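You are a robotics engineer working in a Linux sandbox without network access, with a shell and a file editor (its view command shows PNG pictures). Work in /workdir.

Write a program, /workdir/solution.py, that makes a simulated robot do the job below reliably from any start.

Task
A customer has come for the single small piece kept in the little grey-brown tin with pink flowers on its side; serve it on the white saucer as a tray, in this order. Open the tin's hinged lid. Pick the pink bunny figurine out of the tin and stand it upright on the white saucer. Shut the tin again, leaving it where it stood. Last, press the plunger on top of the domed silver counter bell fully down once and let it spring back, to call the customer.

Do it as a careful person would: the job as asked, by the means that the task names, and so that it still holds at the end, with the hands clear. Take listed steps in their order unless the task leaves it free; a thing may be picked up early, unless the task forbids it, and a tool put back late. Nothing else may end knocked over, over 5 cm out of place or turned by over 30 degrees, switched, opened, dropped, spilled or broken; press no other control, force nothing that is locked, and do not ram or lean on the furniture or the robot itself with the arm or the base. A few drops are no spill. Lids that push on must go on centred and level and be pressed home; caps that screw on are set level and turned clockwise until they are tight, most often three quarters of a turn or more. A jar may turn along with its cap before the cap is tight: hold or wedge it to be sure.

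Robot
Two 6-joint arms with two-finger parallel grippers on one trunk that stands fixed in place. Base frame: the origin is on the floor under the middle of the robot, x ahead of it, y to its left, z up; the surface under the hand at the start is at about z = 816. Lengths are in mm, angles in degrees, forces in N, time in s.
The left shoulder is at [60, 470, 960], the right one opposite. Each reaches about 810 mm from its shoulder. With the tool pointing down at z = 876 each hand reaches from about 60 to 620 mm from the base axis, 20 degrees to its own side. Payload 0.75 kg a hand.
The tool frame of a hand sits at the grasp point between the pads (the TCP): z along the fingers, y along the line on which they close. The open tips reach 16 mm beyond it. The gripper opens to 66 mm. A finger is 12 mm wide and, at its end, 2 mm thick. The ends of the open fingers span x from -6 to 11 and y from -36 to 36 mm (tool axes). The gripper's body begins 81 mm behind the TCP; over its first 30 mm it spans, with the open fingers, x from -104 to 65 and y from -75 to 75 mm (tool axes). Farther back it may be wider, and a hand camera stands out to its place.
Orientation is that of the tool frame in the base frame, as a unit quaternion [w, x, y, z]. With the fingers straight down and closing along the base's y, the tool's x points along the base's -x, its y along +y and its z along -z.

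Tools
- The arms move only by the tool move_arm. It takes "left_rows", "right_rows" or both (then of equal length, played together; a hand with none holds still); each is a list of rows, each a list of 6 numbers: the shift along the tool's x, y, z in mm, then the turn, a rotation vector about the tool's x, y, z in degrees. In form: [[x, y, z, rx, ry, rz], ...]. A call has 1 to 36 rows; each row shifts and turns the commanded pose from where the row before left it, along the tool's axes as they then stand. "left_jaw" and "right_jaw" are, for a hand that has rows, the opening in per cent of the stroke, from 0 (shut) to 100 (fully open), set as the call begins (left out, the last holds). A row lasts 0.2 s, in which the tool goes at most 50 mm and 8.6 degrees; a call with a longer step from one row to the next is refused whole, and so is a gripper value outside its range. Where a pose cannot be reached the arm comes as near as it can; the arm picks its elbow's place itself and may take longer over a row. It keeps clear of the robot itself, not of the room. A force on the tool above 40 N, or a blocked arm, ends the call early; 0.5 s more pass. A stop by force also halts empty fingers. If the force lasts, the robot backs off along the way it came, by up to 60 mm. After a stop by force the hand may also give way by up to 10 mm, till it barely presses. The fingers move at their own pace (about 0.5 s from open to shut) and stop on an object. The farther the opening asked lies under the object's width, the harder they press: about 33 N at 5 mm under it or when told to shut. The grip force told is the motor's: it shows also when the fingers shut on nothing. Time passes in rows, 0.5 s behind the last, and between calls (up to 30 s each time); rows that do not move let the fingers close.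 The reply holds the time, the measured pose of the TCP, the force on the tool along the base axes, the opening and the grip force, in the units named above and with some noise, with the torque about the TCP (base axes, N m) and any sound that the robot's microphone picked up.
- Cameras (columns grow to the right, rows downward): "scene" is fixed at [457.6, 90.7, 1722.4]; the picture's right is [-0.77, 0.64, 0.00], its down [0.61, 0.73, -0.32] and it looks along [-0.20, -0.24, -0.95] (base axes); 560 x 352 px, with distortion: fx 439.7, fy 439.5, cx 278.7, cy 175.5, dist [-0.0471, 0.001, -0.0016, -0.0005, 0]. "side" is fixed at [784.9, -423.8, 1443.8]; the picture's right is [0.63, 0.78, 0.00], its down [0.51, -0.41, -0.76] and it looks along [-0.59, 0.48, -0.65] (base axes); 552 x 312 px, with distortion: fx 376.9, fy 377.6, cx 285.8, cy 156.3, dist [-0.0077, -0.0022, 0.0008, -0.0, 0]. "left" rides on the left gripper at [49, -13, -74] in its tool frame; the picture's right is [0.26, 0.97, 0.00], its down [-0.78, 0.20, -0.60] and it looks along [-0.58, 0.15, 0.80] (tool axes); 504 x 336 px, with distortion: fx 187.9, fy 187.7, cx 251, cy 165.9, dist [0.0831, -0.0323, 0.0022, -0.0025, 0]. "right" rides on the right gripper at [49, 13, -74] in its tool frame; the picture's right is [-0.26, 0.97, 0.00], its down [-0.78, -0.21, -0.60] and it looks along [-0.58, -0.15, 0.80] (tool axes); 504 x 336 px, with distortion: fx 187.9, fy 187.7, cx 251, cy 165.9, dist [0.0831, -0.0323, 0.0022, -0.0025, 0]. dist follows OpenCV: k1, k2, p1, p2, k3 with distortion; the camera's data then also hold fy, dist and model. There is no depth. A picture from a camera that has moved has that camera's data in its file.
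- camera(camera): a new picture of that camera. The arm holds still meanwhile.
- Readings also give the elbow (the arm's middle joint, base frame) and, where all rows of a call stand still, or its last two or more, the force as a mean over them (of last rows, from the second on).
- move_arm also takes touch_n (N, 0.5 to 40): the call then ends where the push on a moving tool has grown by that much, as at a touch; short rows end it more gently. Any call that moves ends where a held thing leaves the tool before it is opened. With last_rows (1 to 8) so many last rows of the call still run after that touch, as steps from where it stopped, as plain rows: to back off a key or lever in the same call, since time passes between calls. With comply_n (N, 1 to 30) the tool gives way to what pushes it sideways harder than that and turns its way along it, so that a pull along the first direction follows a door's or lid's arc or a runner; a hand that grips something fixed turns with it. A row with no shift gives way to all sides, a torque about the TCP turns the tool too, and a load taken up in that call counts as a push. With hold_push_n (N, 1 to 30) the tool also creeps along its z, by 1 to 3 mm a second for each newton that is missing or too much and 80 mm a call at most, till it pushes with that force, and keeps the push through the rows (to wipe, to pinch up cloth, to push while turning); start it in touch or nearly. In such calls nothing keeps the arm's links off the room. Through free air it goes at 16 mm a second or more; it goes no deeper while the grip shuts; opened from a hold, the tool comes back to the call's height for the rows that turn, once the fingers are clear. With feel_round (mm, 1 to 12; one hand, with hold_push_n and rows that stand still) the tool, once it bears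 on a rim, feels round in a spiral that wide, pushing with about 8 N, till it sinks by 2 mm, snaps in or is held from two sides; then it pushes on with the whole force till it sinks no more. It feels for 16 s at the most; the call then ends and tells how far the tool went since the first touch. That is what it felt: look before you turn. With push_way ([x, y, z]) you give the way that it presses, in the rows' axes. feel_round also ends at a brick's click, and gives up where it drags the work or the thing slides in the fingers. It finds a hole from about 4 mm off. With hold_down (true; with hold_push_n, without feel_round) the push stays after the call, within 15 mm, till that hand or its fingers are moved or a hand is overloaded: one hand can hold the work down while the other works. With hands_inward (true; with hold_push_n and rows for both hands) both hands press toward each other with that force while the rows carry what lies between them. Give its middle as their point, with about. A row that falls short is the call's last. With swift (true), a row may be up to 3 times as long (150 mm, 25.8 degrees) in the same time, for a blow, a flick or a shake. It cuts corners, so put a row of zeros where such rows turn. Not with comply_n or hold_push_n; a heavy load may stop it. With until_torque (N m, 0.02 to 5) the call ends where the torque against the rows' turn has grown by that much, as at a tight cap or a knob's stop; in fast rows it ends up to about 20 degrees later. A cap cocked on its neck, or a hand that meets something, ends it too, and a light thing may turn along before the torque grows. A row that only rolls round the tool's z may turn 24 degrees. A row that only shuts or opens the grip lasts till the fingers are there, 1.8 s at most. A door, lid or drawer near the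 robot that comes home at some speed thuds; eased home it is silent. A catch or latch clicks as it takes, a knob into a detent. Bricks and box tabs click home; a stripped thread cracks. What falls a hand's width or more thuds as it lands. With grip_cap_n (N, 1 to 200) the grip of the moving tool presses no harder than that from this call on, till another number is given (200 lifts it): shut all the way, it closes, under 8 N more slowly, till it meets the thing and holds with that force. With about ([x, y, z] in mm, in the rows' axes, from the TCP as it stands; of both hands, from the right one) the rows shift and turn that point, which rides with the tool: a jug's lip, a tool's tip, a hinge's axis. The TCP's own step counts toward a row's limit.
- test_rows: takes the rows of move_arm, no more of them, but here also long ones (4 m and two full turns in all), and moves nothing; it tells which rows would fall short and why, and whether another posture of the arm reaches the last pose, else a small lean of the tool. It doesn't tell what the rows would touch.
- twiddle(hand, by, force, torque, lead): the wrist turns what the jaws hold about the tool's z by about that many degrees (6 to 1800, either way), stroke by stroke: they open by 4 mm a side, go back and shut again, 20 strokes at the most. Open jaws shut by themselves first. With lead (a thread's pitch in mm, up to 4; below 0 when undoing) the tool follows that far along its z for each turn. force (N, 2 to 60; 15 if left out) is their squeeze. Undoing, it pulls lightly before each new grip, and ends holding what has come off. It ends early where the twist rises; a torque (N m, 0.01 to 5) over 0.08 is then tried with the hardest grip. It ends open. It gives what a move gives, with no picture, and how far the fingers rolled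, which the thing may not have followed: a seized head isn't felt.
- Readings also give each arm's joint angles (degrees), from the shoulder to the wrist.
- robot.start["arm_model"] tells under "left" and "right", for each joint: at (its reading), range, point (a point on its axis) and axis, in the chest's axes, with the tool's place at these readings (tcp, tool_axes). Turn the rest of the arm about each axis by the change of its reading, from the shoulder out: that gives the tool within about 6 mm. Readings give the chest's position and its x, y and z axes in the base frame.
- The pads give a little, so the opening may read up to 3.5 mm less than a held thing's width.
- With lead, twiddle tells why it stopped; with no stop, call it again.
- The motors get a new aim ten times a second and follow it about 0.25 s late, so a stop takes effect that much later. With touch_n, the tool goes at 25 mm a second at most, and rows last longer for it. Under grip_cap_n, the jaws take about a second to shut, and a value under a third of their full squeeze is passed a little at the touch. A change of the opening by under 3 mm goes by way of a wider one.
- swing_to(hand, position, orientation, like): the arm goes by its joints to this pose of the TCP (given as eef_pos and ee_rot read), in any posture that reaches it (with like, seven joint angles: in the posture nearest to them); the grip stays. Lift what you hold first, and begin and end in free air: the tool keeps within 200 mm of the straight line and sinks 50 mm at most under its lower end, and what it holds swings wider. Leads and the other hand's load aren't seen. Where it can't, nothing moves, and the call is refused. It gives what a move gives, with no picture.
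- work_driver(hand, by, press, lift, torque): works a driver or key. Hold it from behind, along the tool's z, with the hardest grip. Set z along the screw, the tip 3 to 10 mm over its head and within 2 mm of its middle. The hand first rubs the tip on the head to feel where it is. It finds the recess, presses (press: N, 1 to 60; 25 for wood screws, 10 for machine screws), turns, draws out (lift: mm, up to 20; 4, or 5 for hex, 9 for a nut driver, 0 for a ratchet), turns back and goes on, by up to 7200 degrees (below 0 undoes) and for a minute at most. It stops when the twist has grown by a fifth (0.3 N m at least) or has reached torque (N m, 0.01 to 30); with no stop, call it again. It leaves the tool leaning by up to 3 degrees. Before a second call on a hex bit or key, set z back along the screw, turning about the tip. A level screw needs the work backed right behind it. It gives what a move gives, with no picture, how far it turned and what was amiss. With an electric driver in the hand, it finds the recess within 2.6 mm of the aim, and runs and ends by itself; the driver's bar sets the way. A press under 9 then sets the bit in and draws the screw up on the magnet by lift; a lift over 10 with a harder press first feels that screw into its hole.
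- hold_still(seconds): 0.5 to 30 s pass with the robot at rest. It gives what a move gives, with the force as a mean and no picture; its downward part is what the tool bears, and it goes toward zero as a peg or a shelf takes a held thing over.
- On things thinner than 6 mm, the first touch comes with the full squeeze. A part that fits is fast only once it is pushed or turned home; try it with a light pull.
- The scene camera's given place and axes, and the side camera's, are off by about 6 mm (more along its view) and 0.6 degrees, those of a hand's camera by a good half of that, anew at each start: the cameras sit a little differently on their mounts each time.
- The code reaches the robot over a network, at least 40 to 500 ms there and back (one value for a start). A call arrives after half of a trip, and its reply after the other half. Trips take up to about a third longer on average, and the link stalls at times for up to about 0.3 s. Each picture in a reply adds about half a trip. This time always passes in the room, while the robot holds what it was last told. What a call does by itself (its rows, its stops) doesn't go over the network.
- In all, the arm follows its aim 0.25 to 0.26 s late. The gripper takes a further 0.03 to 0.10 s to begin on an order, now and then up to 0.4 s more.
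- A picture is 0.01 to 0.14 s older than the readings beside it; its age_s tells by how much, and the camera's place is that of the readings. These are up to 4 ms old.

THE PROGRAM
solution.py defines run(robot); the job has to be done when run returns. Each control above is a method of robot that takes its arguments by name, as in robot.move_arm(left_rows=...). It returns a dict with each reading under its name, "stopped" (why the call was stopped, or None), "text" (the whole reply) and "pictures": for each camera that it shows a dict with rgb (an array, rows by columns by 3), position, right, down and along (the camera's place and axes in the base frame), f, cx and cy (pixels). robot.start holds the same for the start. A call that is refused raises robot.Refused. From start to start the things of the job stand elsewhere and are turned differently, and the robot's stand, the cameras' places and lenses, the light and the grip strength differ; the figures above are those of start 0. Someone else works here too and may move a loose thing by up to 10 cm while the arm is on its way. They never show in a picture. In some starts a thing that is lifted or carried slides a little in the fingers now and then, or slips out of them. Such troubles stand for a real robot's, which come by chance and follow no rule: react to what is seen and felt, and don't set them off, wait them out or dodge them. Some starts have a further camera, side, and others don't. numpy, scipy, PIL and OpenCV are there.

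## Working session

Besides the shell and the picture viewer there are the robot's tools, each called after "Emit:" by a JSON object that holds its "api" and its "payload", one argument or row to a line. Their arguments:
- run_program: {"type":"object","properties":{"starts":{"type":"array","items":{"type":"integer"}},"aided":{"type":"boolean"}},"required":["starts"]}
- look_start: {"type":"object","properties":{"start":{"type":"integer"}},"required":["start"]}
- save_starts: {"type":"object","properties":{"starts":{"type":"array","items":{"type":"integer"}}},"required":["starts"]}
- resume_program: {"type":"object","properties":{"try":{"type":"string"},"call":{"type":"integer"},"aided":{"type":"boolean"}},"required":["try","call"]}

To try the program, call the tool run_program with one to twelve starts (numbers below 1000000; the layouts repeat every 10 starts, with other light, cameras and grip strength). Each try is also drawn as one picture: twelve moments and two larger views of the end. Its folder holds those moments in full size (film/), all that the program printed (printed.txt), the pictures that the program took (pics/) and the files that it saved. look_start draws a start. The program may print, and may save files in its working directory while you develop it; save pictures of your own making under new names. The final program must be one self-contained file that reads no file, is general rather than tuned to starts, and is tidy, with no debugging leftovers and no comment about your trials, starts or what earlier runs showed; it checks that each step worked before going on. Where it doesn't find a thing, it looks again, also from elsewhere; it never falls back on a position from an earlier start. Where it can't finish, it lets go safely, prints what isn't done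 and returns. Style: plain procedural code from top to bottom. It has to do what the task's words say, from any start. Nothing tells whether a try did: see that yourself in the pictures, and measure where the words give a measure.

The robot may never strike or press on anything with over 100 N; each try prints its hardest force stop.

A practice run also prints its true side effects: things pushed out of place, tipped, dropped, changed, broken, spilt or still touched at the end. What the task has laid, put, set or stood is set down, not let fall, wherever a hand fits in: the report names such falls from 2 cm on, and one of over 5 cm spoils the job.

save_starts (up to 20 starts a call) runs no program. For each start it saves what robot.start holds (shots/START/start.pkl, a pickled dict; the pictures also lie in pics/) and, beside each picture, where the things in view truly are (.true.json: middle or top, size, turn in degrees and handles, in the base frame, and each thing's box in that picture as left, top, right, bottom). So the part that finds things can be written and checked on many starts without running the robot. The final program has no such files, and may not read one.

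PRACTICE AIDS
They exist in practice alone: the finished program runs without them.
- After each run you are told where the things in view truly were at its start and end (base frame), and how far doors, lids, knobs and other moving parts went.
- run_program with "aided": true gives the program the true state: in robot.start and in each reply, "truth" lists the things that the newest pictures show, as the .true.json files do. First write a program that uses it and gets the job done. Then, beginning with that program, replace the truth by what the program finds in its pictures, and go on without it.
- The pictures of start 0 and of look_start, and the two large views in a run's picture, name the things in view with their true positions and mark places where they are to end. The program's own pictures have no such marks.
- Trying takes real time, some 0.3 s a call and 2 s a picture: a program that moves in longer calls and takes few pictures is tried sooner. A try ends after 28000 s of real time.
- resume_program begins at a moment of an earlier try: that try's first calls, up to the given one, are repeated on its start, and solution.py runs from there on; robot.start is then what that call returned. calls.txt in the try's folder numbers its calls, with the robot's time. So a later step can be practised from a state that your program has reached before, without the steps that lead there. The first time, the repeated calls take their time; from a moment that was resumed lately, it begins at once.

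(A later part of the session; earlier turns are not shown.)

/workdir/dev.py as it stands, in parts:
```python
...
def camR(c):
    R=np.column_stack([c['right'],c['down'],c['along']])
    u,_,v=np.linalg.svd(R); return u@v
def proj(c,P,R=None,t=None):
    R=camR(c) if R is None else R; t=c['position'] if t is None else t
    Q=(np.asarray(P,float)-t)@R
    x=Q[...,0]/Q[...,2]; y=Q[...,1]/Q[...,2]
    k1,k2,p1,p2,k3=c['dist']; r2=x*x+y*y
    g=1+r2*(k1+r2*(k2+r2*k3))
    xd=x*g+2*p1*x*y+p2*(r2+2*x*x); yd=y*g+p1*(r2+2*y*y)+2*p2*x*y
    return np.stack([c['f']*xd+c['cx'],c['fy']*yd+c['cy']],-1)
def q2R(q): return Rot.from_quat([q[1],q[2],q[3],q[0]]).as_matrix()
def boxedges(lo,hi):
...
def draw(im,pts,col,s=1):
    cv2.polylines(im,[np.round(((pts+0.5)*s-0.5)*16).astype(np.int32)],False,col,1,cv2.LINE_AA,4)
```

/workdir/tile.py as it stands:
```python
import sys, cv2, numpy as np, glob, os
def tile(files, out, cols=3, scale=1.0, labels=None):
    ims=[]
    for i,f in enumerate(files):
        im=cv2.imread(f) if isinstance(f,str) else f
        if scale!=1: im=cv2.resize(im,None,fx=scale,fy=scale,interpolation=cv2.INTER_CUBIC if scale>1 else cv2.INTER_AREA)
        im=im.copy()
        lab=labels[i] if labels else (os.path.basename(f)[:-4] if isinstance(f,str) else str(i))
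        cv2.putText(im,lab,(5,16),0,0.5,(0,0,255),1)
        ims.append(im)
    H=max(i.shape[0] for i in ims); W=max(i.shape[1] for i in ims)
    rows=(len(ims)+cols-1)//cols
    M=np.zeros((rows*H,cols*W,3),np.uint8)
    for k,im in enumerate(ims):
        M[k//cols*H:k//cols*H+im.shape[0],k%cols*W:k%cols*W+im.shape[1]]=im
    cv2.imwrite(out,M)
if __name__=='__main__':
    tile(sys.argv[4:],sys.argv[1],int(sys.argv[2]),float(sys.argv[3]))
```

View /workdir/viz/a.png

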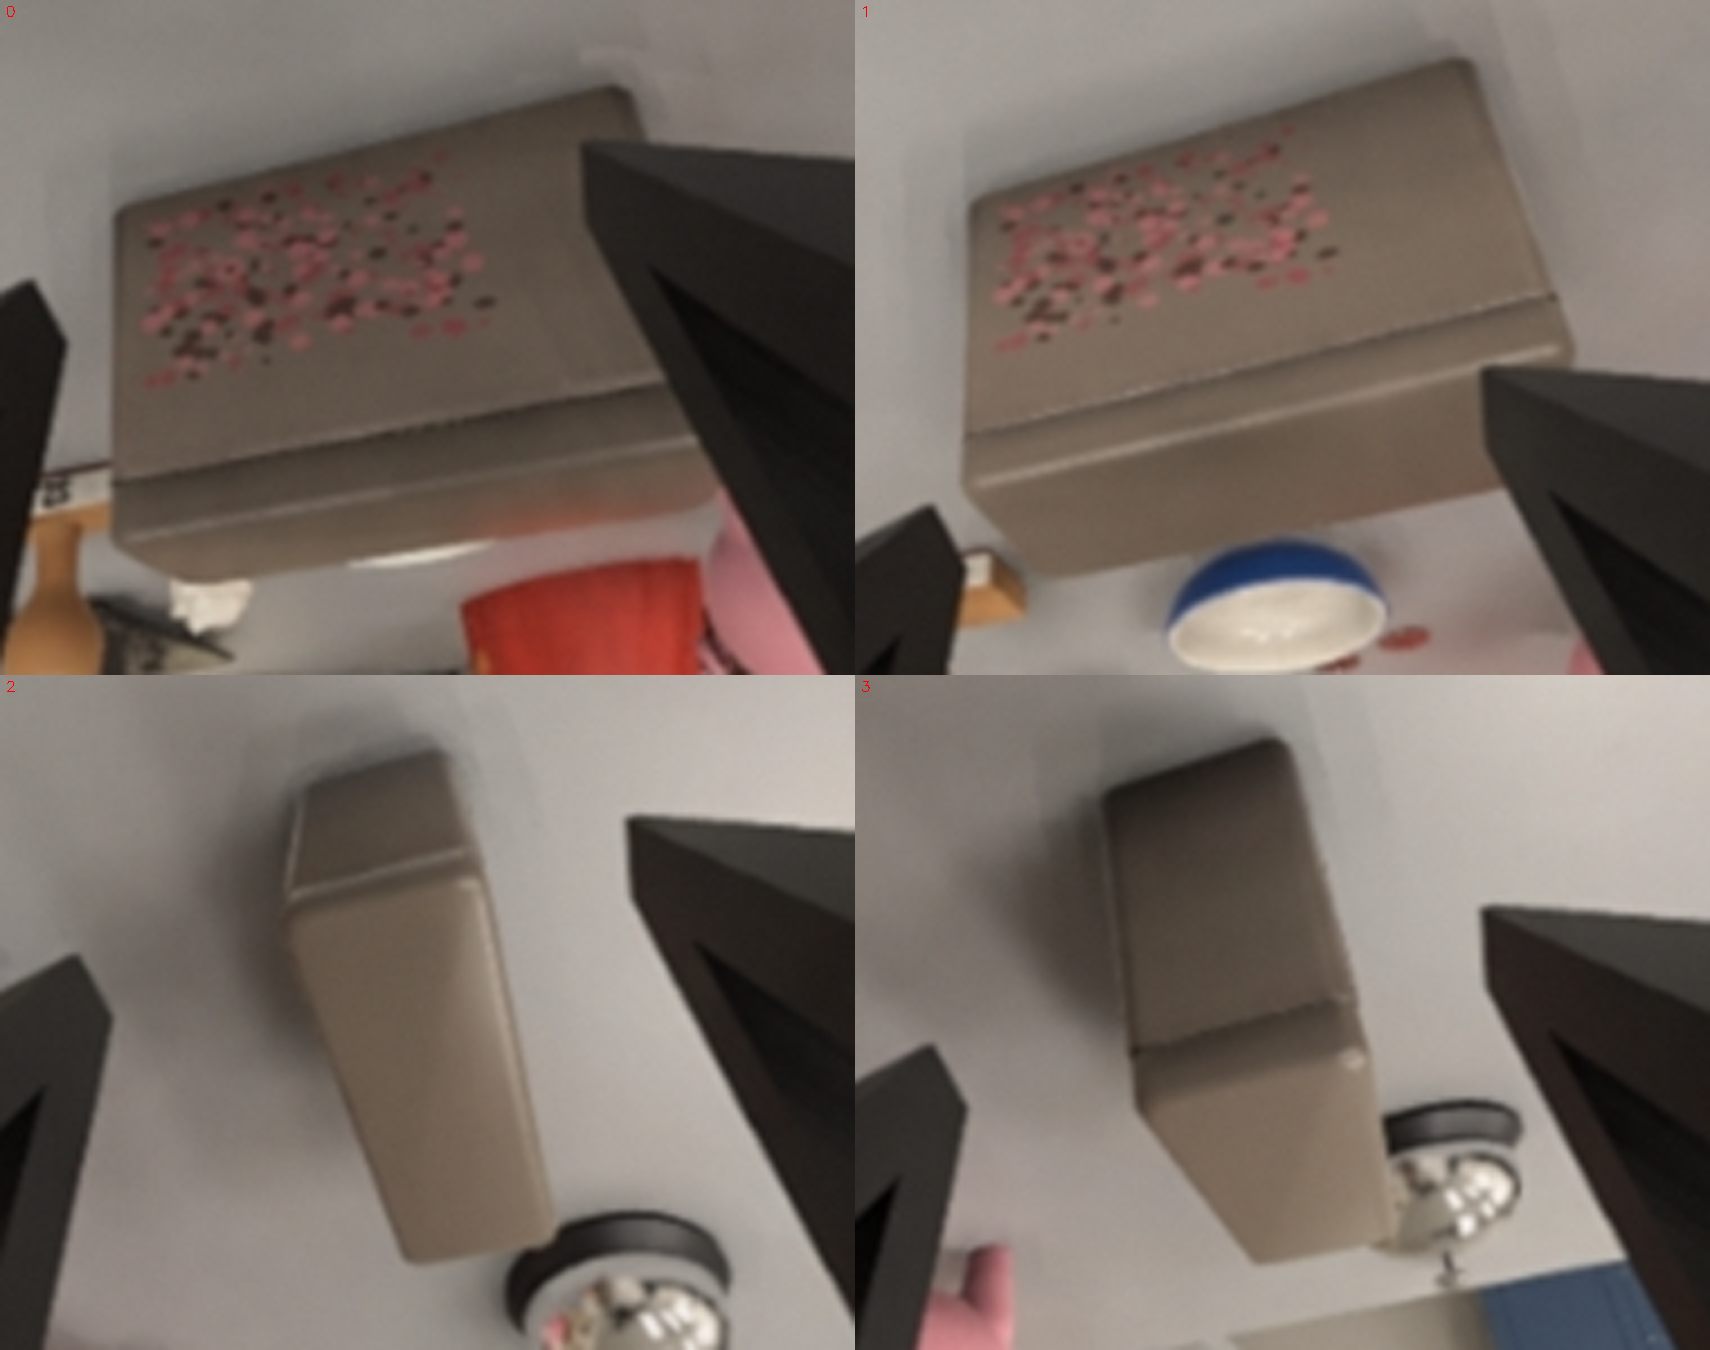

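```bash
cd /workdir; python3 - <<'E'
from dev import *
log=pickle.load(open('runs/002_start0/log.pkl','rb'))
ims=[]
for r in log:
    c=r['pictures'].get('right')
    if 'right_ee_rot' in r: m=r
    if c is None: continue
    Rt=q2R(m['right_ee_rot']); pt=np.array(m['right_eef_pos'])
    print(np.round(Rt.T@(c['position']-pt),1), np.round(Rt.T@camR(c),3).T.ravel(), c['age_s'])
    im=cv2.resize(c['rgb'][...,::-1],None,fx=1.2,fy=1.2)
    for e in boxedges([399,-102.5,816],[439,2.5,891]): draw(im,proj(c,e),(0,255,0),1.2)
    a=np.linspace(0,2*np.pi,40)
    draw(im,proj(c,np.c_[326+75*np.cos(a),-228+75*np.sin(a),836+0*a]),(0,255,0),1.2)
    draw(im,proj(c,np.c_[380+43*np.cos(a),120+43*np.sin(a),816+0*a]),(0,255,0),1.2)
    g=m['right_finger_gap']/2
    for sgn in (-1,1):
        draw(im,proj(c,pt+np.array([[-6,sgn*g,16],[6,sgn*g,16],[6,sgn*g,0],[-6,sgn*g,0],[-6,sgn*g,16]])@Rt.T),(0,255,255),1.2)
    ims.append(im)
tile(ims,'viz/a.png',3)
E
```

```text
[ 48.2  14.5 -74.7] [-0.258  0.966 -0.001 -0.776 -0.207 -0.596 -0.576 -0.153  0.803] 0.131
[ 48.1  13.7 -74.2] [-0.256  0.967  0.    -0.776 -0.205 -0.596 -0.576 -0.153  0.803] 0.136
[ 47.9  13.2 -74.4] [-0.252  0.968 -0.002 -0.773 -0.202 -0.601 -0.582 -0.15   0.8  ] 0.109
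[ 47.4  13.6 -75.7] [-0.257  0.966 -0.002 -0.776 -0.207 -0.596 -0.576 -0.152  0.803] 0.122
[ 47.5  12.1 -74.8] [-0.254  0.967 -0.002 -0.776 -0.205 -0.596 -0.577 -0.15   0.803] 0.114
[ 47.8  13.5 -74.9] [-0.261  0.965 -0.002 -0.771 -0.21  -0.601 -0.58  -0.155  0.799] 0.123
[ 47.2  13.6 -74.9] [-0.262  0.965 -0.    -0.775 -0.211 -0.595 -0.574 -0.156  0.804] 0.134
[ 48.1  13.6 -75.1] [-0.256  0.967  0.    -0.777 -0.205 -0.596 -0.576 -0.152  0.803] 0.134
[ 49.   13.  -74.4] [-0.254  0.967  0.002 -0.776 -0.203 -0.597 -0.577 -0.153  0.802] 0.134/workdir/dev.py:32: RuntimeWarning: invalid value encountered in cast
  cv2.polylines(im,[np.round(((pts+0.5)*s-0.5)*16).astype(np.int32)],False,col,1,cv2.LINE_AA,4)
```

View /workdir/viz/a.png

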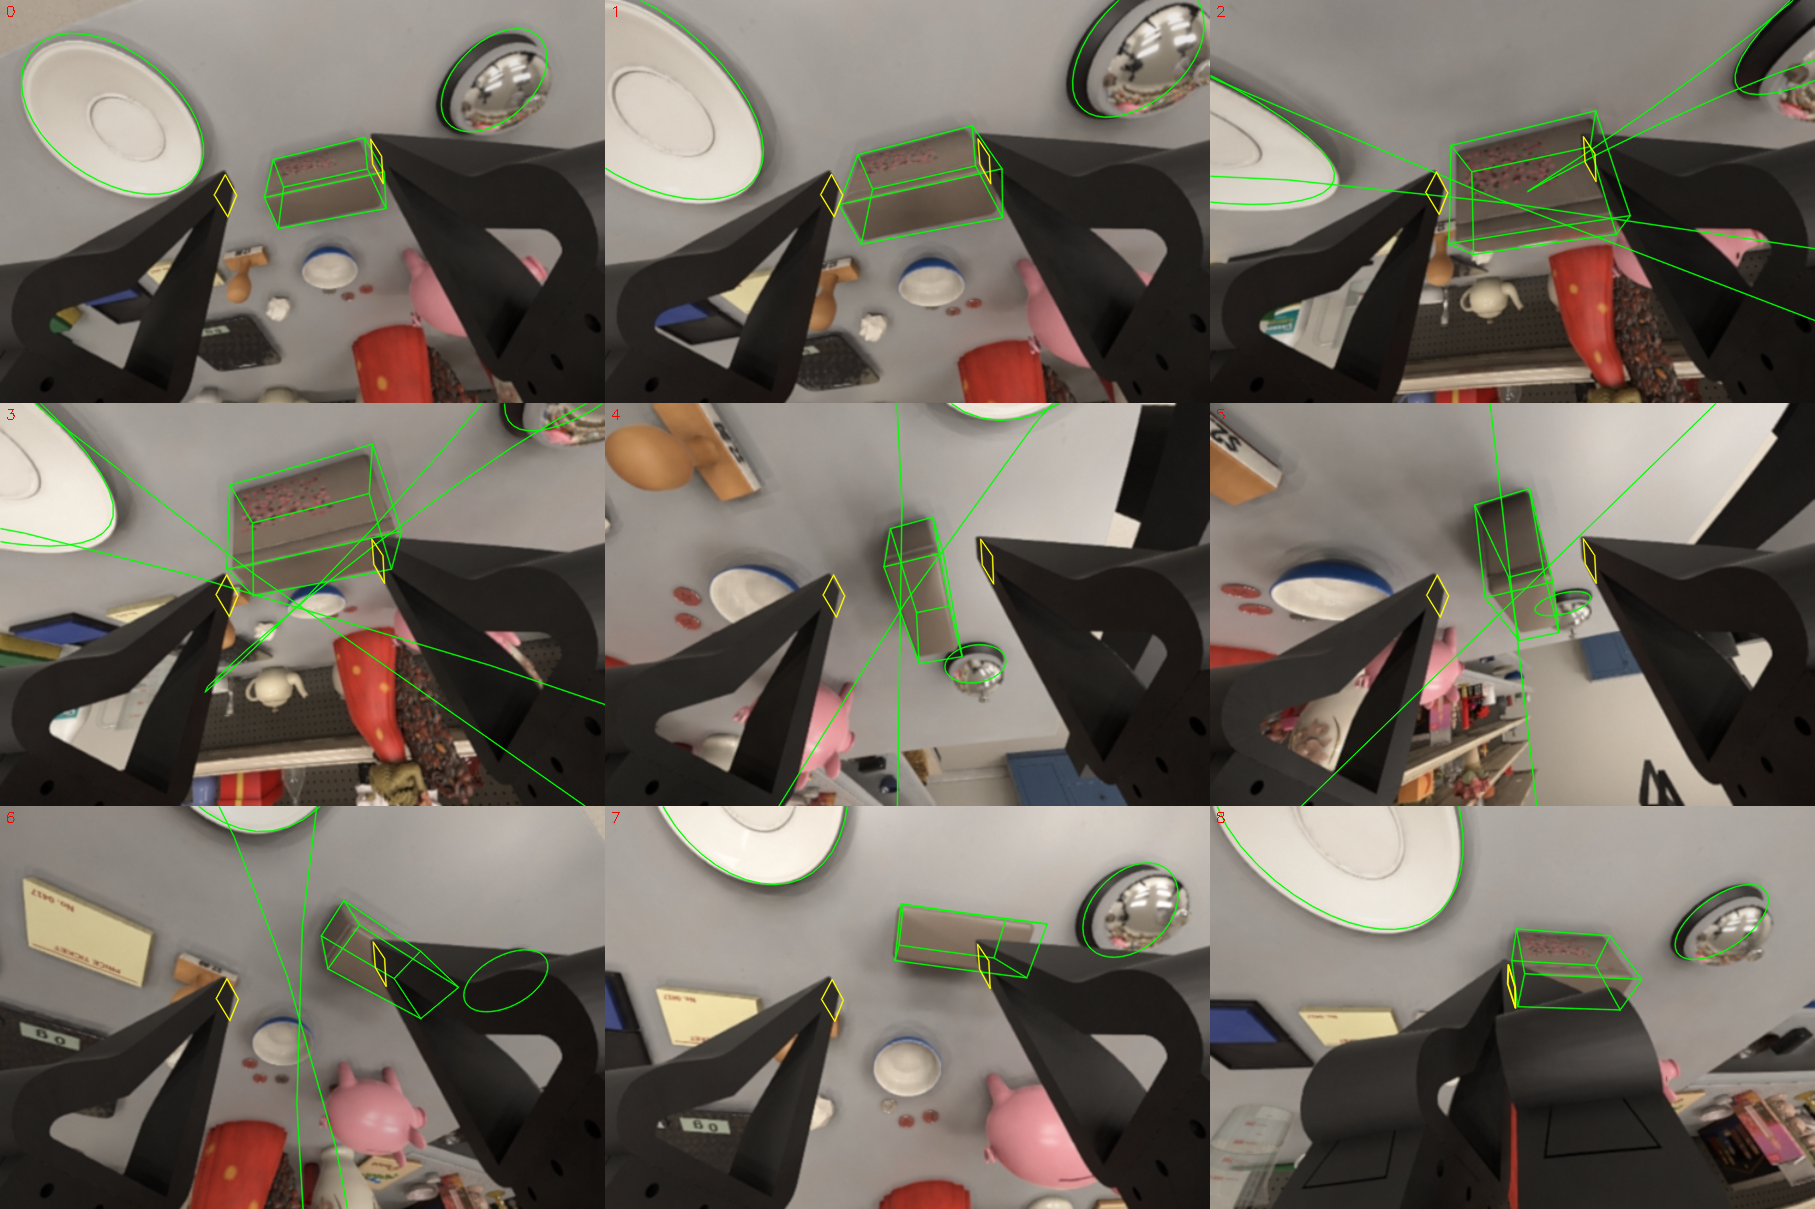

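```bash
cd /workdir; cat >> dev.py <<'E'
def truth(s):
    T={}
    for f in glob.glob(f'shots/{s}/pics/*.true.json'):
        for t in json.load(open(f))['things']: T[t['name']]=t
    return T
def start(s): return pickle.load(open(f'shots/{s}/start.pkl','rb'))
def front(c,P):
    Q=(np.asarray(P,float)-c['position'])@camR(c)
    return (Q[...,2]>0)&(np.hypot(Q[...,0],Q[...,1])<1.7*Q[...,2])
def draw3(im,c,P,col,s=1):
    P=np.asarray(P,float); ok=front(c,P)
    if ok.sum()>1: draw(im,proj(c,P[ok]),col,s)
E
python3 - <<'E'
from dev import *
ims=[]
for s in range(1,13):
    st=start(s); T=truth(s); c=st['pictures']['right']
    im=cv2.resize(c['rgb'][...,::-1],None,fx=1.2,fy=1.2)
    x,y,_=T['floral tin']['centre']
    for e in boxedges([x-20,y-52.5,816],[x+20,y+52.5,891]): draw3(im,c,e,(0,255,0),1.2)
    a=np.linspace(0,2*np.pi,40)
    x,y,_=T['saucer']['centre']
    draw3(im,c,np.c_[x+75*np.cos(a),y+75*np.sin(a),836+0*a],(0,255,0),1.2)
    x,y,_=T['counter bell']['centre']
    draw3(im,c,np.c_[x+43*np.cos(a),y+43*np.sin(a),816+0*a],(0,255,0),1.2)
    Rt=q2R(st['right_ee_rot']); pt=np.array(st['right_eef_pos'])
    g=st['right_finger_gap']/2
    for sgn in (-1,1):
        draw(im,proj(c,pt+np.array([[-6,sgn*g,16],[6,sgn*g,16]])@Rt.T),(0,255,255),1.2)
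    print(s,c['f'],c['cx'],c['cy'],c['dist'],c['rgb'].shape,np.round(Rt.T@(c['position']-pt),1), st['pictures']['left']['f'])
    ims.append(im)
tile(ims,'viz/a.png',3)
E
```

```text
1 187.9 251.0 165.9 [ 0.0831 -0.0323  0.0022 -0.0025  0.    ] (336, 504, 3) [ 49.2  13.2 -75. ] 187.9
2 187.9 251.0 165.9 [ 0.0831 -0.0323  0.0022 -0.0025  0.    ] (336, 504, 3) [ 48.3  12.7 -74.7] 187.9
3 187.9 251.0 165.9 [ 0.0831 -0.0323  0.0022 -0.0025  0.    ] (336, 504, 3) [ 48.7  13.5 -74.8] 187.9
4 187.9 251.0 165.9 [ 0.0831 -0.0323  0.0022 -0.0025  0.    ] (336, 504, 3) [ 48.2  12.7 -74.8] 187.9
5 187.9 251.0 165.9 [ 0.0831 -0.0323  0.0022 -0.0025  0.    ] (336, 504, 3) [ 48.8  13.6 -74.9] 187.9
6 187.9 251.0 165.9 [ 0.0831 -0.0323  0.0022 -0.0025  0.    ] (336, 504, 3) [ 49.4  12.5 -75.3] 187.9
7 187.9 251.0 165.9 [ 0.0831 -0.0323  0.0022 -0.0025  0.    ] (336, 504, 3) [ 49.2  13.  -74.9] 187.9
8 187.9 251.0 165.9 [ 0.0831 -0.0323  0.0022 -0.0025  0.    ] (336, 504, 3) [ 48.   12.6 -74.8] 187.9
9 187.9 251.0 165.9 [ 0.0831 -0.0323  0.0022 -0.0025  0.    ] (336, 504, 3) [ 49.1  13.  -75. ] 187.9
10 187.9 251.0 165.9 [ 0.0831 -0.0323  0.0022 -0.0025  0.    ] (336, 504, 3) [ 49.1  12.4 -75.1] 187.9
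11 187.9 251.0 165.9 [ 0.0831 -0.0323  0.0022 -0.0025  0.    ] (336, 504, 3) [ 48.2  13.1 -74.9] 187.9
12 187.9 251.0 165.9 [ 0.0831 -0.0323  0.0022 -0.0025  0.    ] (336, 504, 3) [ 48.5  12.1 -74.9] 187.9
```

View /workdir/viz/a.png

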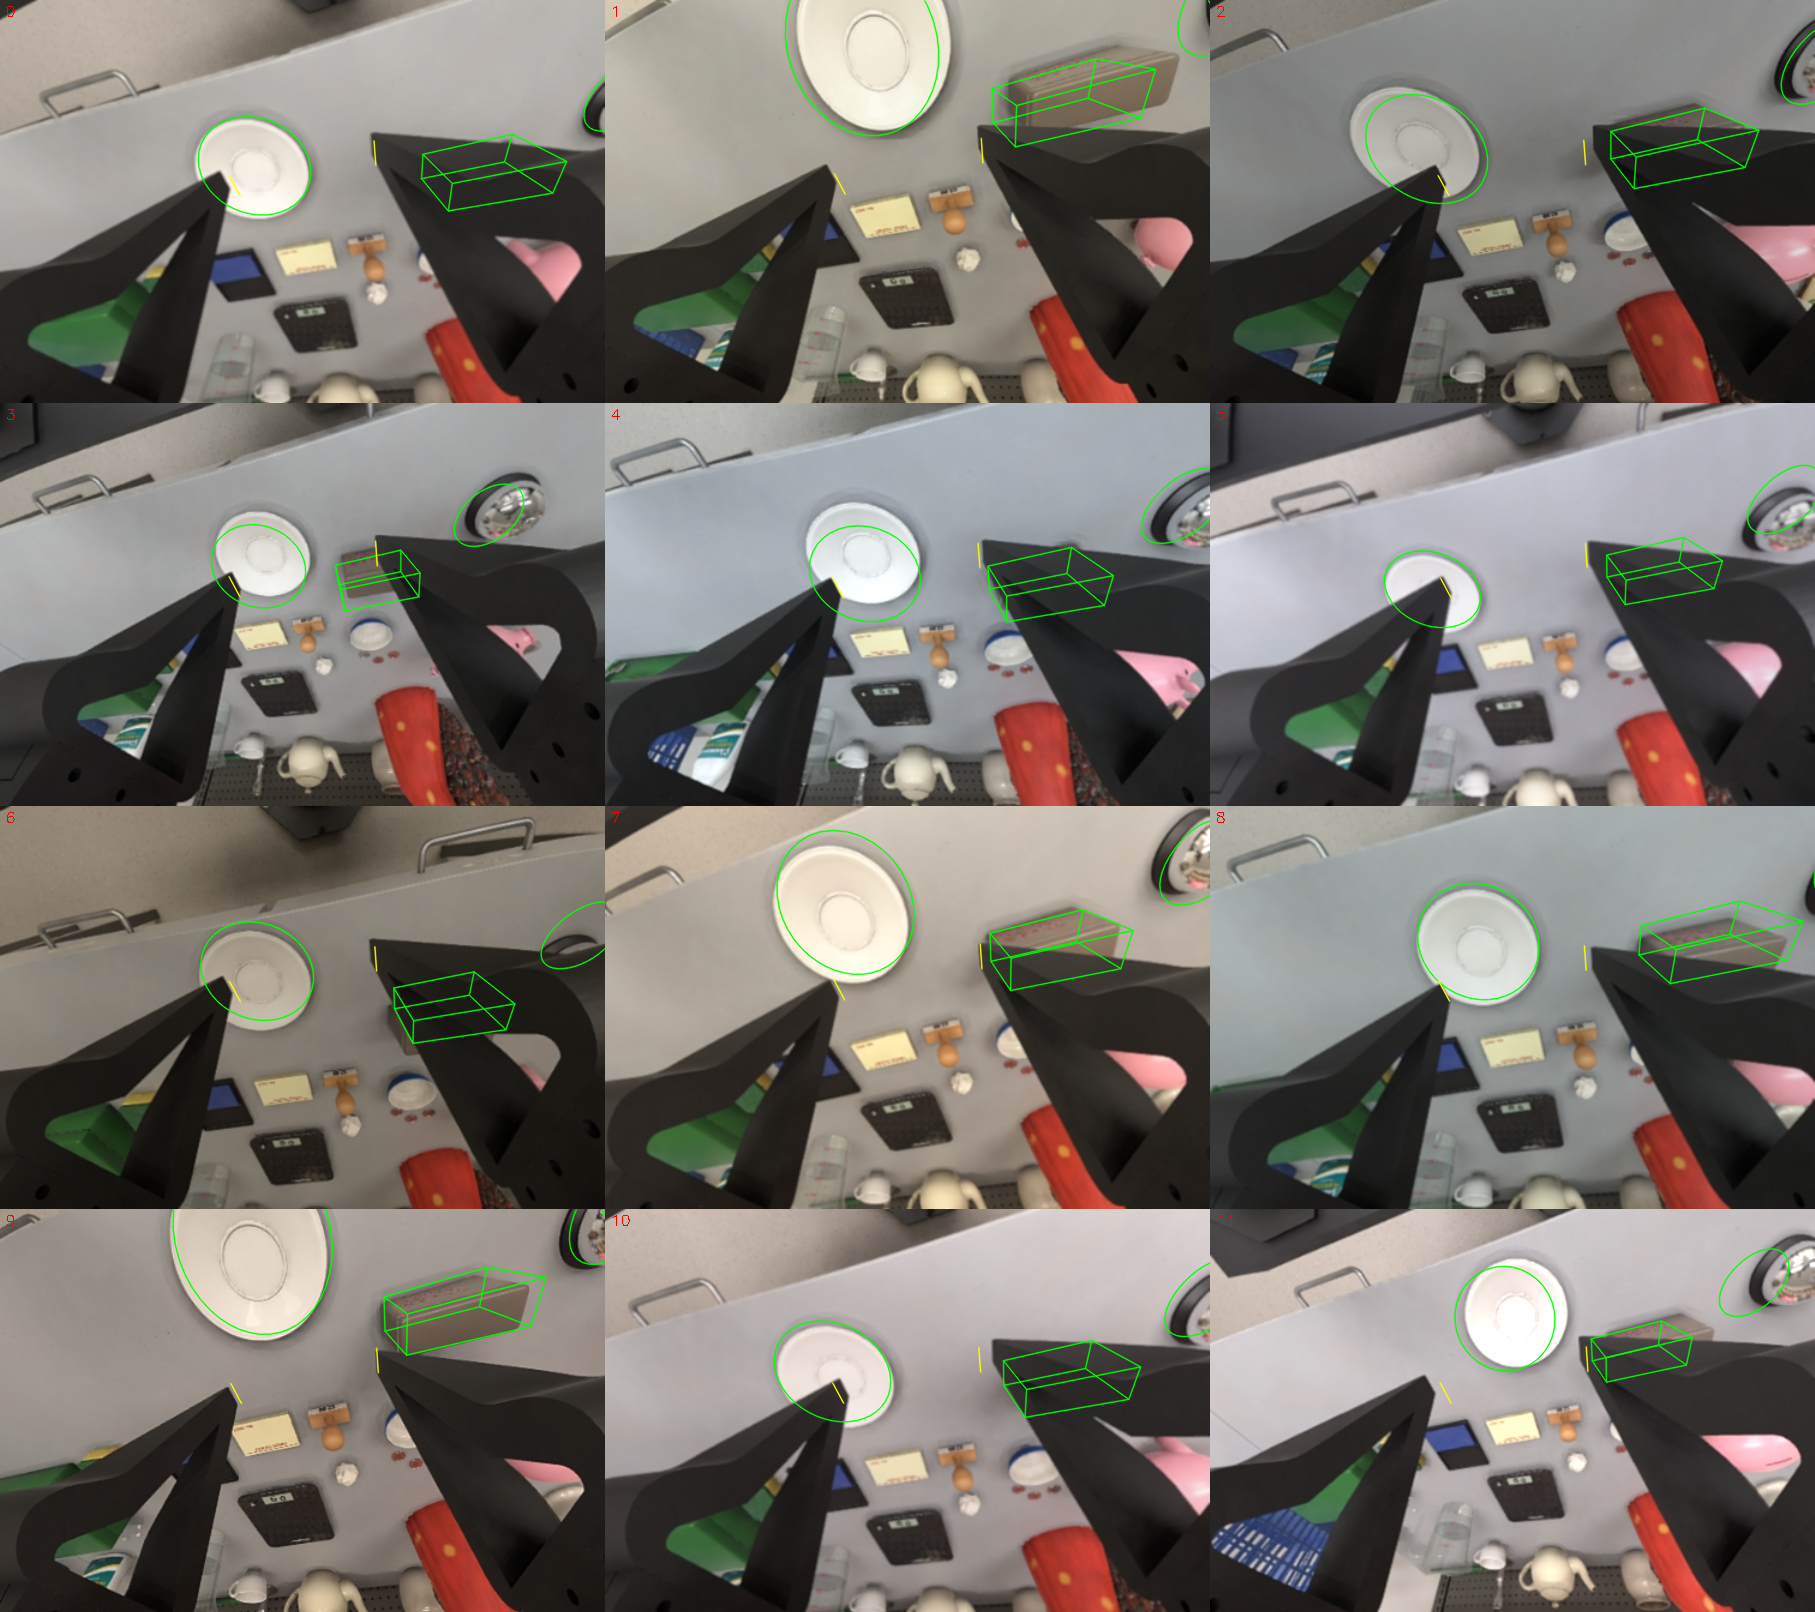

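```bash
cd /workdir; cat > h0.py <<'E'
import numpy as np, pickle, time
from scipy.spatial.transform import Rotation as Rot

def q2R(q): return Rot.from_quat([q[1], q[2], q[3], q[0]]).as_matrix()
DOWN = np.diag([-1., 1., -1.])
def Rz(a): return Rot.from_euler('z', a, degrees=True).as_matrix()
def Ry(a): return Rot.from_euler('y', a, degrees=True).as_matrix()
def Rx(a): return Rot.from_euler('x', a, degrees=True).as_matrix()
def rv(R): return Rot.from_matrix(R).as_rotvec(degrees=True)
np.set_printoptions(suppress=True, precision=2, linewidth=200)

class H:
    def __init__(s, robot):
        s.robot = robot; s.r = robot.start; s.log = []; s.truth = {}
        if 'left_eef_pos' not in s.r: s.r = robot.hold_still(seconds=0.5)
    def pose(s, h): return np.array(s.r[h+'_eef_pos']), q2R(s.r[h+'_ee_rot'])
    def path(s, h, poses, jaw=None, still=0, verbose=True, **kw):
        p0, R0 = s.pose(h); rows = []
        for p, R in poses:
            rows.append(list(R0.T @ (p-p0)) + list(rv(R0.T @ R))); p0, R0 = p, R
        rows += [[0]*6]*still
        for i in range(0, len(rows), 36):
            a = {h+'_rows': rows[i:i+36]}
            if jaw is not None: a[h+'_jaw'] = jaw
            s.r = r = s.robot.move_arm(**a, **kw)
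        s.log.append(('move', h, rows, r))
        p1, R1 = s.pose(h)
        extra = [l for l in r['text'].split('\n') if not any(l.startswith(k) for k in ('time', 'left_', 'right_', 'chest', 'left joints', 'right joints'))]
        if verbose: print(f"{r['time']:.1f}", h, 'at', p1, 'err', p1-p0, rv(R1 @ R0.T), 'F', r[h+'_ft_force'], 'gap', r[h+'_finger_gap'], r[h+'_gripper_force'], r['stopped'] or '', extra or '')
        return r
    def go(s, h, p, R, step=30, turn=7, **kw):
        p = np.array(p, float); p0, R0 = s.pose(h); v = rv(R0.T @ R)
        n = int(max(1, np.ceil(np.linalg.norm(p-p0)/step), np.ceil(np.linalg.norm(v)/turn)))
        return s.path(h, [(p0+(p-p0)*i/n, R0 @ Rot.from_rotvec(v*i/n, degrees=True).as_matrix()) for i in range(1, n+1)], **kw)
    def settle(s, h, p, R, n=4, tol=0.8, **kw):
        s.go(h, p, R, still=2, **kw)
        for i in range(n):
            p1, R1 = s.pose(h)
            if np.linalg.norm(p1-p) < tol and np.linalg.norm(rv(R1 @ R.T)) < 0.7: break
            s.go(h, p, R, still=2)
    def jaw(s, h, j, **kw): return s.path(h, [], jaw=j, still=3, **kw)
    def pic(s, cam, note=''):
        r = s.robot.camera(camera=cam)
        for t in r.get('truth', []): s.truth[t['name']] = t
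        s.log.append(('pic', cam, note, r, s.r))
        t = s.truth
        print('PIC', cam, note, 'lid', t.get('floral tin lid', {}).get('now'), 'tin', [t.get('floral tin', {}).get(k) for k in ('centre', 'yaw', 'tilt')], [v for k, v in t.items() if 'bunny' in k])
        return r['pictures'][cam]
    def save(s): pickle.dump(s.log, open('log.pkl', 'wb'))
E
cat h0.py > solution.py; cat >> solution.py <<'E'

def run(robot):
    h = H(robot)
    h.go('left', [330, 200, 1050], DOWN)
    h.go('left', [400, 200, 960], Rx(-35) @ Rz(-90) @ DOWN)
    R = Rx(40) @ Rz(90) @ DOWN
    tip = np.array([419, -70, 883.])
    p = tip - 16*R[:, 2]
    h.settle('right', p - 60*R[:, 2], R)
    h.pic('right'); h.pic('left')
    h.settle('right', p, R, step=10)
    h.pic('right'); h.pic('left')
    h.jaw('right', 0, grip_cap_n=12)
    h.pic('right'); h.pic('left')
    piv = np.array([439, -70, 876.])
    for a0 in (0, 10, 20):
        h.path('right', [(piv + Ry(a) @ (p-piv), Ry(a) @ R) for a in np.arange(a0+2, a0+11, 2)], still=2)
        h.pic('left')
    h.pic('right')
    h.jaw('right', 100)
    h.pic('right'); h.pic('left')
    p1, R1 = h.pose('right')
    h.go('right', p1 - 60*R1[:, 2], R1)
    h.pic('right'); h.pic('left')
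    h.save()
E
```

```text
(no output)
```

Emit:
{"api": "run_program", "payload": {
  "starts": [0],
  "aided": true
}}

```text
start 0: the program ran to its end; ended at 38 s after 26 calls; force stops 0; side effects: none; picture: runs/003_start0/film.png
truly, at the start (base frame, mm): floral tin lid middle [420.0, -50.0, 884.0], turned to -0.0 degrees (shut 0.0, open 100.0); saucer middle [326.0, -228.0, 826.0], turned 171.0 degrees; bell plunger middle [380.0, 120.0, 873.0], slid to -0.0 (shut 0.0, open 6.0); counter bell middle [380.0, 120.0, 839.0], turned -90.0 degrees; floral tin middle [419.0, -50.0, 846.0], turned -90.0 degrees; rubber price stamp middle [540.0, -190.0, 855.0], turned -90.0 degrees; pad of price tickets middle [555.0, -300.0, 821.0], turned -90.0 degrees; ink pad middle [544.0, -445.0, 823.0], turned -90.0 degrees; tag drawer middle [397.0, 42.0, 706.0], slid to 0.0 (shut 0.0, open 340.0); piggy bank middle [618.0, 104.0, 874.0], turned -70.0 degrees; dip dish middle [580.0, -70.0, 831.0], turned -90.0 degrees; ball of wrapping paper middle [680.0, -184.0, 830.0]; ink pad lid middle [616.0, -445.0, 819.0], turned to 180.0 degrees (shut 0.0, open 180.0)
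truly, at the end (base frame, mm): floral tin lid middle [428.0, -50.0, 893.0], turned to 30.1 degrees (shut 0.0, open 100.0); pink bunny figurine middle [421.0, -50.0, 847.0], turned -90.0 degrees; saucer middle [326.0, -228.0, 826.0], turned 171.0 degrees; bell plunger middle [380.0, 120.0, 873.0], slid to -0.0 (shut 0.0, open 6.0); floral tin middle [421.0, -50.0, 846.0], turned -89.0 degrees; rubber price stamp middle [540.0, -190.0, 855.0], turned -90.0 degrees; counter bell middle [380.0, 120.0, 839.0], turned -90.0 degrees; dip dish middle [580.0, -70.0, 831.0], turned -90.0 degrees; pad of price tickets middle [555.0, -300.0, 821.0], turned -90.0 degrees; coin middle [672.0, -85.0, 817.0], turned 50.0 degrees; ball of wrapping paper middle [680.0, -184.0, 830.0]; piggy bank middle [618.0, 104.0, 874.0], turned -70.0 degrees; coin middle [685.0, -20.0, 817.0], turned -90.0 degrees; coin middle [700.0, -55.0, 817.0], turned -20.0 degrees; tag drawer middle [397.0, 42.0, 706.0], slid to 0.0 (shut 0.0, open 340.0); ink pad middle [544.0, -445.0, 823.0], turned -90.0 degrees
truly, parts that move: floral tin lid turns from 0 (shut) to 100 (open) degrees: -0 at the start, -0 to 30.1 on the way, 30.1 at the end; bell plunger slides from 0 (shut) to 6 (open) mm: -0 at the start, -0 to -0 on the way, -0 at the end; tag drawer slides from 0 (shut) to 340 (open) mm: 0 at the start, 0 to 0 on the way, 0 at the end; ink pad lid turns from 0 (shut) to 180 (open) degrees: 180 at the start, 180 to 180 on the way, 180 at the end
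35.0, 32.0, 55.0], 'yaw': -91.0, 'tilt': 0, 'foot_top_z': [820.0, 875.0]}]
PIC left  lid 1.1 tin [[423.0, -50.0, 846.0], -90.0, 0] [{'name': 'pink bunny figurine', 'centre': [423.0, -50.0, 847.0], 'size': [35.0, 32.0, 55.0], 'yaw': -91.0, 'tilt': 0, 'foot_top_z': [820.0, 875.0]}]
23.8 right at [420.7 -79.7 898.6] err [-1.95  0.58  0.16] [-0.09 -0.25  0.02] F [-11.8, -7.0, 1.4] gap 39.6 10.5  
PIC left  lid 11.0 tin [[419.0, -51.0, 846.0], -90.0, 0] [{'name': 'pink bunny figurine', 'centre': [419.0, -51.0, 847.0], 'size': [35.0, 32.0, 55.0], 'yaw': -90.0, 'tilt': 0, 'foot_top_z': [820.0, 875.0]}]
26.7 right at [425.8 -80.3 900.8] err [-0.99 -0.02 -0.14] [-0.13 -0.1  -0.1 ] F [-15.3, -7.4, 2.5] gap 39.6 10.1  
PIC left  lid 20.9 tin [[419.0, -51.0, 846.0], -90.0, 0] [{'name': 'pink bunny figurine', 'centre': [419.0, -51.0, 847.0], 'size': [35.0, 32.0, 55.0], 'yaw': -91.0, 'tilt': 0, 'foot_top_z': [820.0, 875.0]}]
30.0 right at [433.4 -80.2 902.3] err [ 2.09  0.08 -0.38] [0.   0.26 0.29] F [-16.3, -10.0, 1.7] gap 39.5 10.2  
PIC left  lid 30.0 tin [[421.0, -50.0, 847.0], -89.0, 2] [{'name': 'pink bunny figurine', 'centre': [421.0, -50.0, 848.0], 'size': [35.0, 32.0, 55.0], 'yaw': -90.0, 'tilt': 2, 'foot_top_z': [820.0, 876.0]}]
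PIC right  lid 30.0 tin [[421.0, -50.0, 847.0], -89.0, 2] [{'name': 'pink bunny figurine', 'centre': [421.0, -50.0, 848.0], 'size': [35.0, 32.0, 55.0], 'yaw': -90.0, 'tilt': 2, 'foot_top_z': [820.0, 876.0]}]
33.6 right at [433.7 -80.1 902.4] err [0.3 0.1 0.1] [0. 0. 0.] F [-3.9, -1.3, 0.0] gap 65.9 0.1  
PIC right  lid 30.1 tin [[421.0, -50.0, 846.0], -89.0, 0] [{'name': 'pink bunny figurine', 'centre': [421.0, -50.0, 847.0], 'size': [35.0, 32.0, 55.0], 'yaw': -90.0, 'tilt': 0, 'foot_top_z': [820.0, 875.0]}]
PIC left  lid 30.1 tin [[421.0, -50.0, 846.0], -89.0, 0] [{'name': 'pink bunny figurine', 'centre': [421.0, -50.0, 847.0], 'size': [35.0, 32.0, 55.0], 'yaw': -90.0, 'tilt': 0, 'foot_top_z': [820.0, 875.0]}]
36.2 right at [ 454.1 -118.7  919.9] err [ -2.96  -0.15 -22.2 ] [-0.66  2.03 -0.51] F [-0.1, 0.4, -7.6] gap 65.9 0.2  
PIC right  lid 30.1 tin [[421.0, -50.0, 846.0], -89.0, 0] [{'name': 'pink bunny figurine', 'centre': [421.0, -50.0, 847.0], 'size': [35.0, 32.0, 55.0], 'yaw': -90.0, 'tilt': 0, 'foot_top_z': [820.0, 875.0]}]
PIC left  lid 30.1 tin [[421.0, -50.0, 846.0], -89.0, 0] [{'name': 'pink bunny figurine', 'centre': [421.0, -50.0, 847.0], 'size': [35.0, 32.0, 55.0], 'yaw': -90.0, 'tilt': 0, 'foot_top_z': [820.0, 875.0]}]
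```

```bash
cd /workdir; cut -c1-170 runs/003_start0/printed.txt; ls runs/003_start0/pics/*.png | tail -n +5 | xargs python3 tile.py viz/a.png 4 0.95
```

```text
1.8 left at [ 329.9  199.3 1045.9] err [-0.1 -0.7 -4.1] [0.69 0.8  0.  ] F [10.9, -12.8, 7.0] gap 66.2 0.1  
5.5 left at [398.7 200.6 968. ] err [-1.3  0.6  8. ] [-1.18 -0.9   0.11] F [-12.9, 5.0, -3.0] gap 66.2 0.0  
9.5 right at [ 418.6 -118.7  942.9] err [-0.4   0.15  1.68] [-0.13 -0.33 -0.03] F [-11.8, -6.1, 0.3] gap 65.8 0.1  
11.0 right at [ 418.4 -118.9  941. ] err [-0.6  -0.05 -0.22] [-0.13  0.12  0.13] F [-13.2, -6.9, -0.5] gap 65.8 0.1  
PIC right  lid -0.0 tin [[419.0, -50.0, 846.0], -90.0, 0] []
PIC left  lid -0.0 tin [[419.0, -50.0, 846.0], -90.0, 0] []
14.6 right at [419.8 -82.8 895.4] err [ 0.8  -2.52  0.14] [-0.16  0.15  0.06] F [-9.9, -8.1, 2.7] gap 65.8 0.1  
16.1 right at [419.2 -79.9 895. ] err [ 0.2   0.38 -0.26] [0.02 0.12 0.13] F [-9.9, -8.9, 3.7] gap 65.8 0.0  
PIC right  lid -0.0 tin [[419.0, -50.0, 846.0], -90.0, 0] []
PIC left  lid -0.0 tin [[419.0, -50.0, 846.0], -90.0, 0] []
20.4 right at [420.7 -78.3 895.9] err [1.5 1.6 0.9] [ 0.44 -0.38 -0.14] F [-2.0, -2.7, 3.0] gap 39.6 10.4  
PIC right  lid 1.2 tin [[423.0, -50.0, 846.0], -90.0, 0] [{'name': 'pink bunny figurine', 'centre': [423.0, -50.0, 847.0], 'size': [35.0, 32.0, 55.0], 'yaw': -91.0, 'tilt
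PIC left  lid 1.1 tin [[423.0, -50.0, 846.0], -90.0, 0] [{'name': 'pink bunny figurine', 'centre': [423.0, -50.0, 847.0], 'size': [35.0, 32.0, 55.0], 'yaw': -91.0, 'tilt'
23.8 right at [420.7 -79.7 898.6] err [-1.95  0.58  0.16] [-0.09 -0.25  0.02] F [-11.8, -7.0, 1.4] gap 39.6 10.5  
PIC left  lid 11.0 tin [[419.0, -51.0, 846.0], -90.0, 0] [{'name': 'pink bunny figurine', 'centre': [419.0, -51.0, 847.0], 'size': [35.0, 32.0, 55.0], 'yaw': -90.0, 'tilt
26.7 right at [425.8 -80.3 900.8] err [-0.99 -0.02 -0.14] [-0.13 -0.1  -0.1 ] F [-15.3, -7.4, 2.5] gap 39.6 10.1  
PIC left  lid 20.9 tin [[419.0, -51.0, 846.0], -90.0, 0] [{'name': 'pink bunny figurine', 'centre': [419.0, -51.0, 847.0], 'size': [35.0, 32.0, 55.0], 'yaw': -91.0, 'tilt
30.0 right at [433.4 -80.2 902.3] err [ 2.09  0.08 -0.38] [0.   0.26 0.29] F [-16.3, -10.0, 1.7] gap 39.5 10.2  
PIC left  lid 30.0 tin [[421.0, -50.0, 847.0], -89.0, 2] [{'name': 'pink bunny figurine', 'centre': [421.0, -50.0, 848.0], 'size': [35.0, 32.0, 55.0], 'yaw': -90.0, 'tilt
PIC right  lid 30.0 tin [[421.0, -50.0, 847.0], -89.0, 2] [{'name': 'pink bunny figurine', 'centre': [421.0, -50.0, 848.0], 'size': [35.0, 32.0, 55.0], 'yaw': -90.0, 'til
33.6 right at [433.7 -80.1 902.4] err [0.3 0.1 0.1] [0. 0. 0.] F [-3.9, -1.3, 0.0] gap 65.9 0.1  
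PIC right  lid 30.1 tin [[421.0, -50.0, 846.0], -89.0, 0] [{'name': 'pink bunny figurine', 'centre': [421.0, -50.0, 847.0], 'size': [35.0, 32.0, 55.0], 'yaw': -90.0, 'til
PIC left  lid 30.1 tin [[421.0, -50.0, 846.0], -89.0, 0] [{'name': 'pink bunny figurine', 'centre': [421.0, -50.0, 847.0], 'size': [35.0, 32.0, 55.0], 'yaw': -90.0, 'tilt
36.2 right at [ 454.1 -118.7  919.9] err [ -2.96  -0.15 -22.2 ] [-0.66  2.03 -0.51] F [-0.1, 0.4, -7.6] gap 65.9 0.2  
PIC right  lid 30.1 tin [[421.0, -50.0, 846.0], -89.0, 0] [{'name': 'pink bunny figurine', 'centre': [421.0, -50.0, 847.0], 'size': [35.0, 32.0, 55.0], 'yaw': -90.0, 'til
PIC left  lid 30.1 tin [[421.0, -50.0, 846.0], -89.0, 0] [{'name': 'pink bunny figurine', 'centre': [421.0, -50.0, 847.0], 'size': [35.0, 32.0, 55.0], 'yaw': -90.0, 'tilt
```

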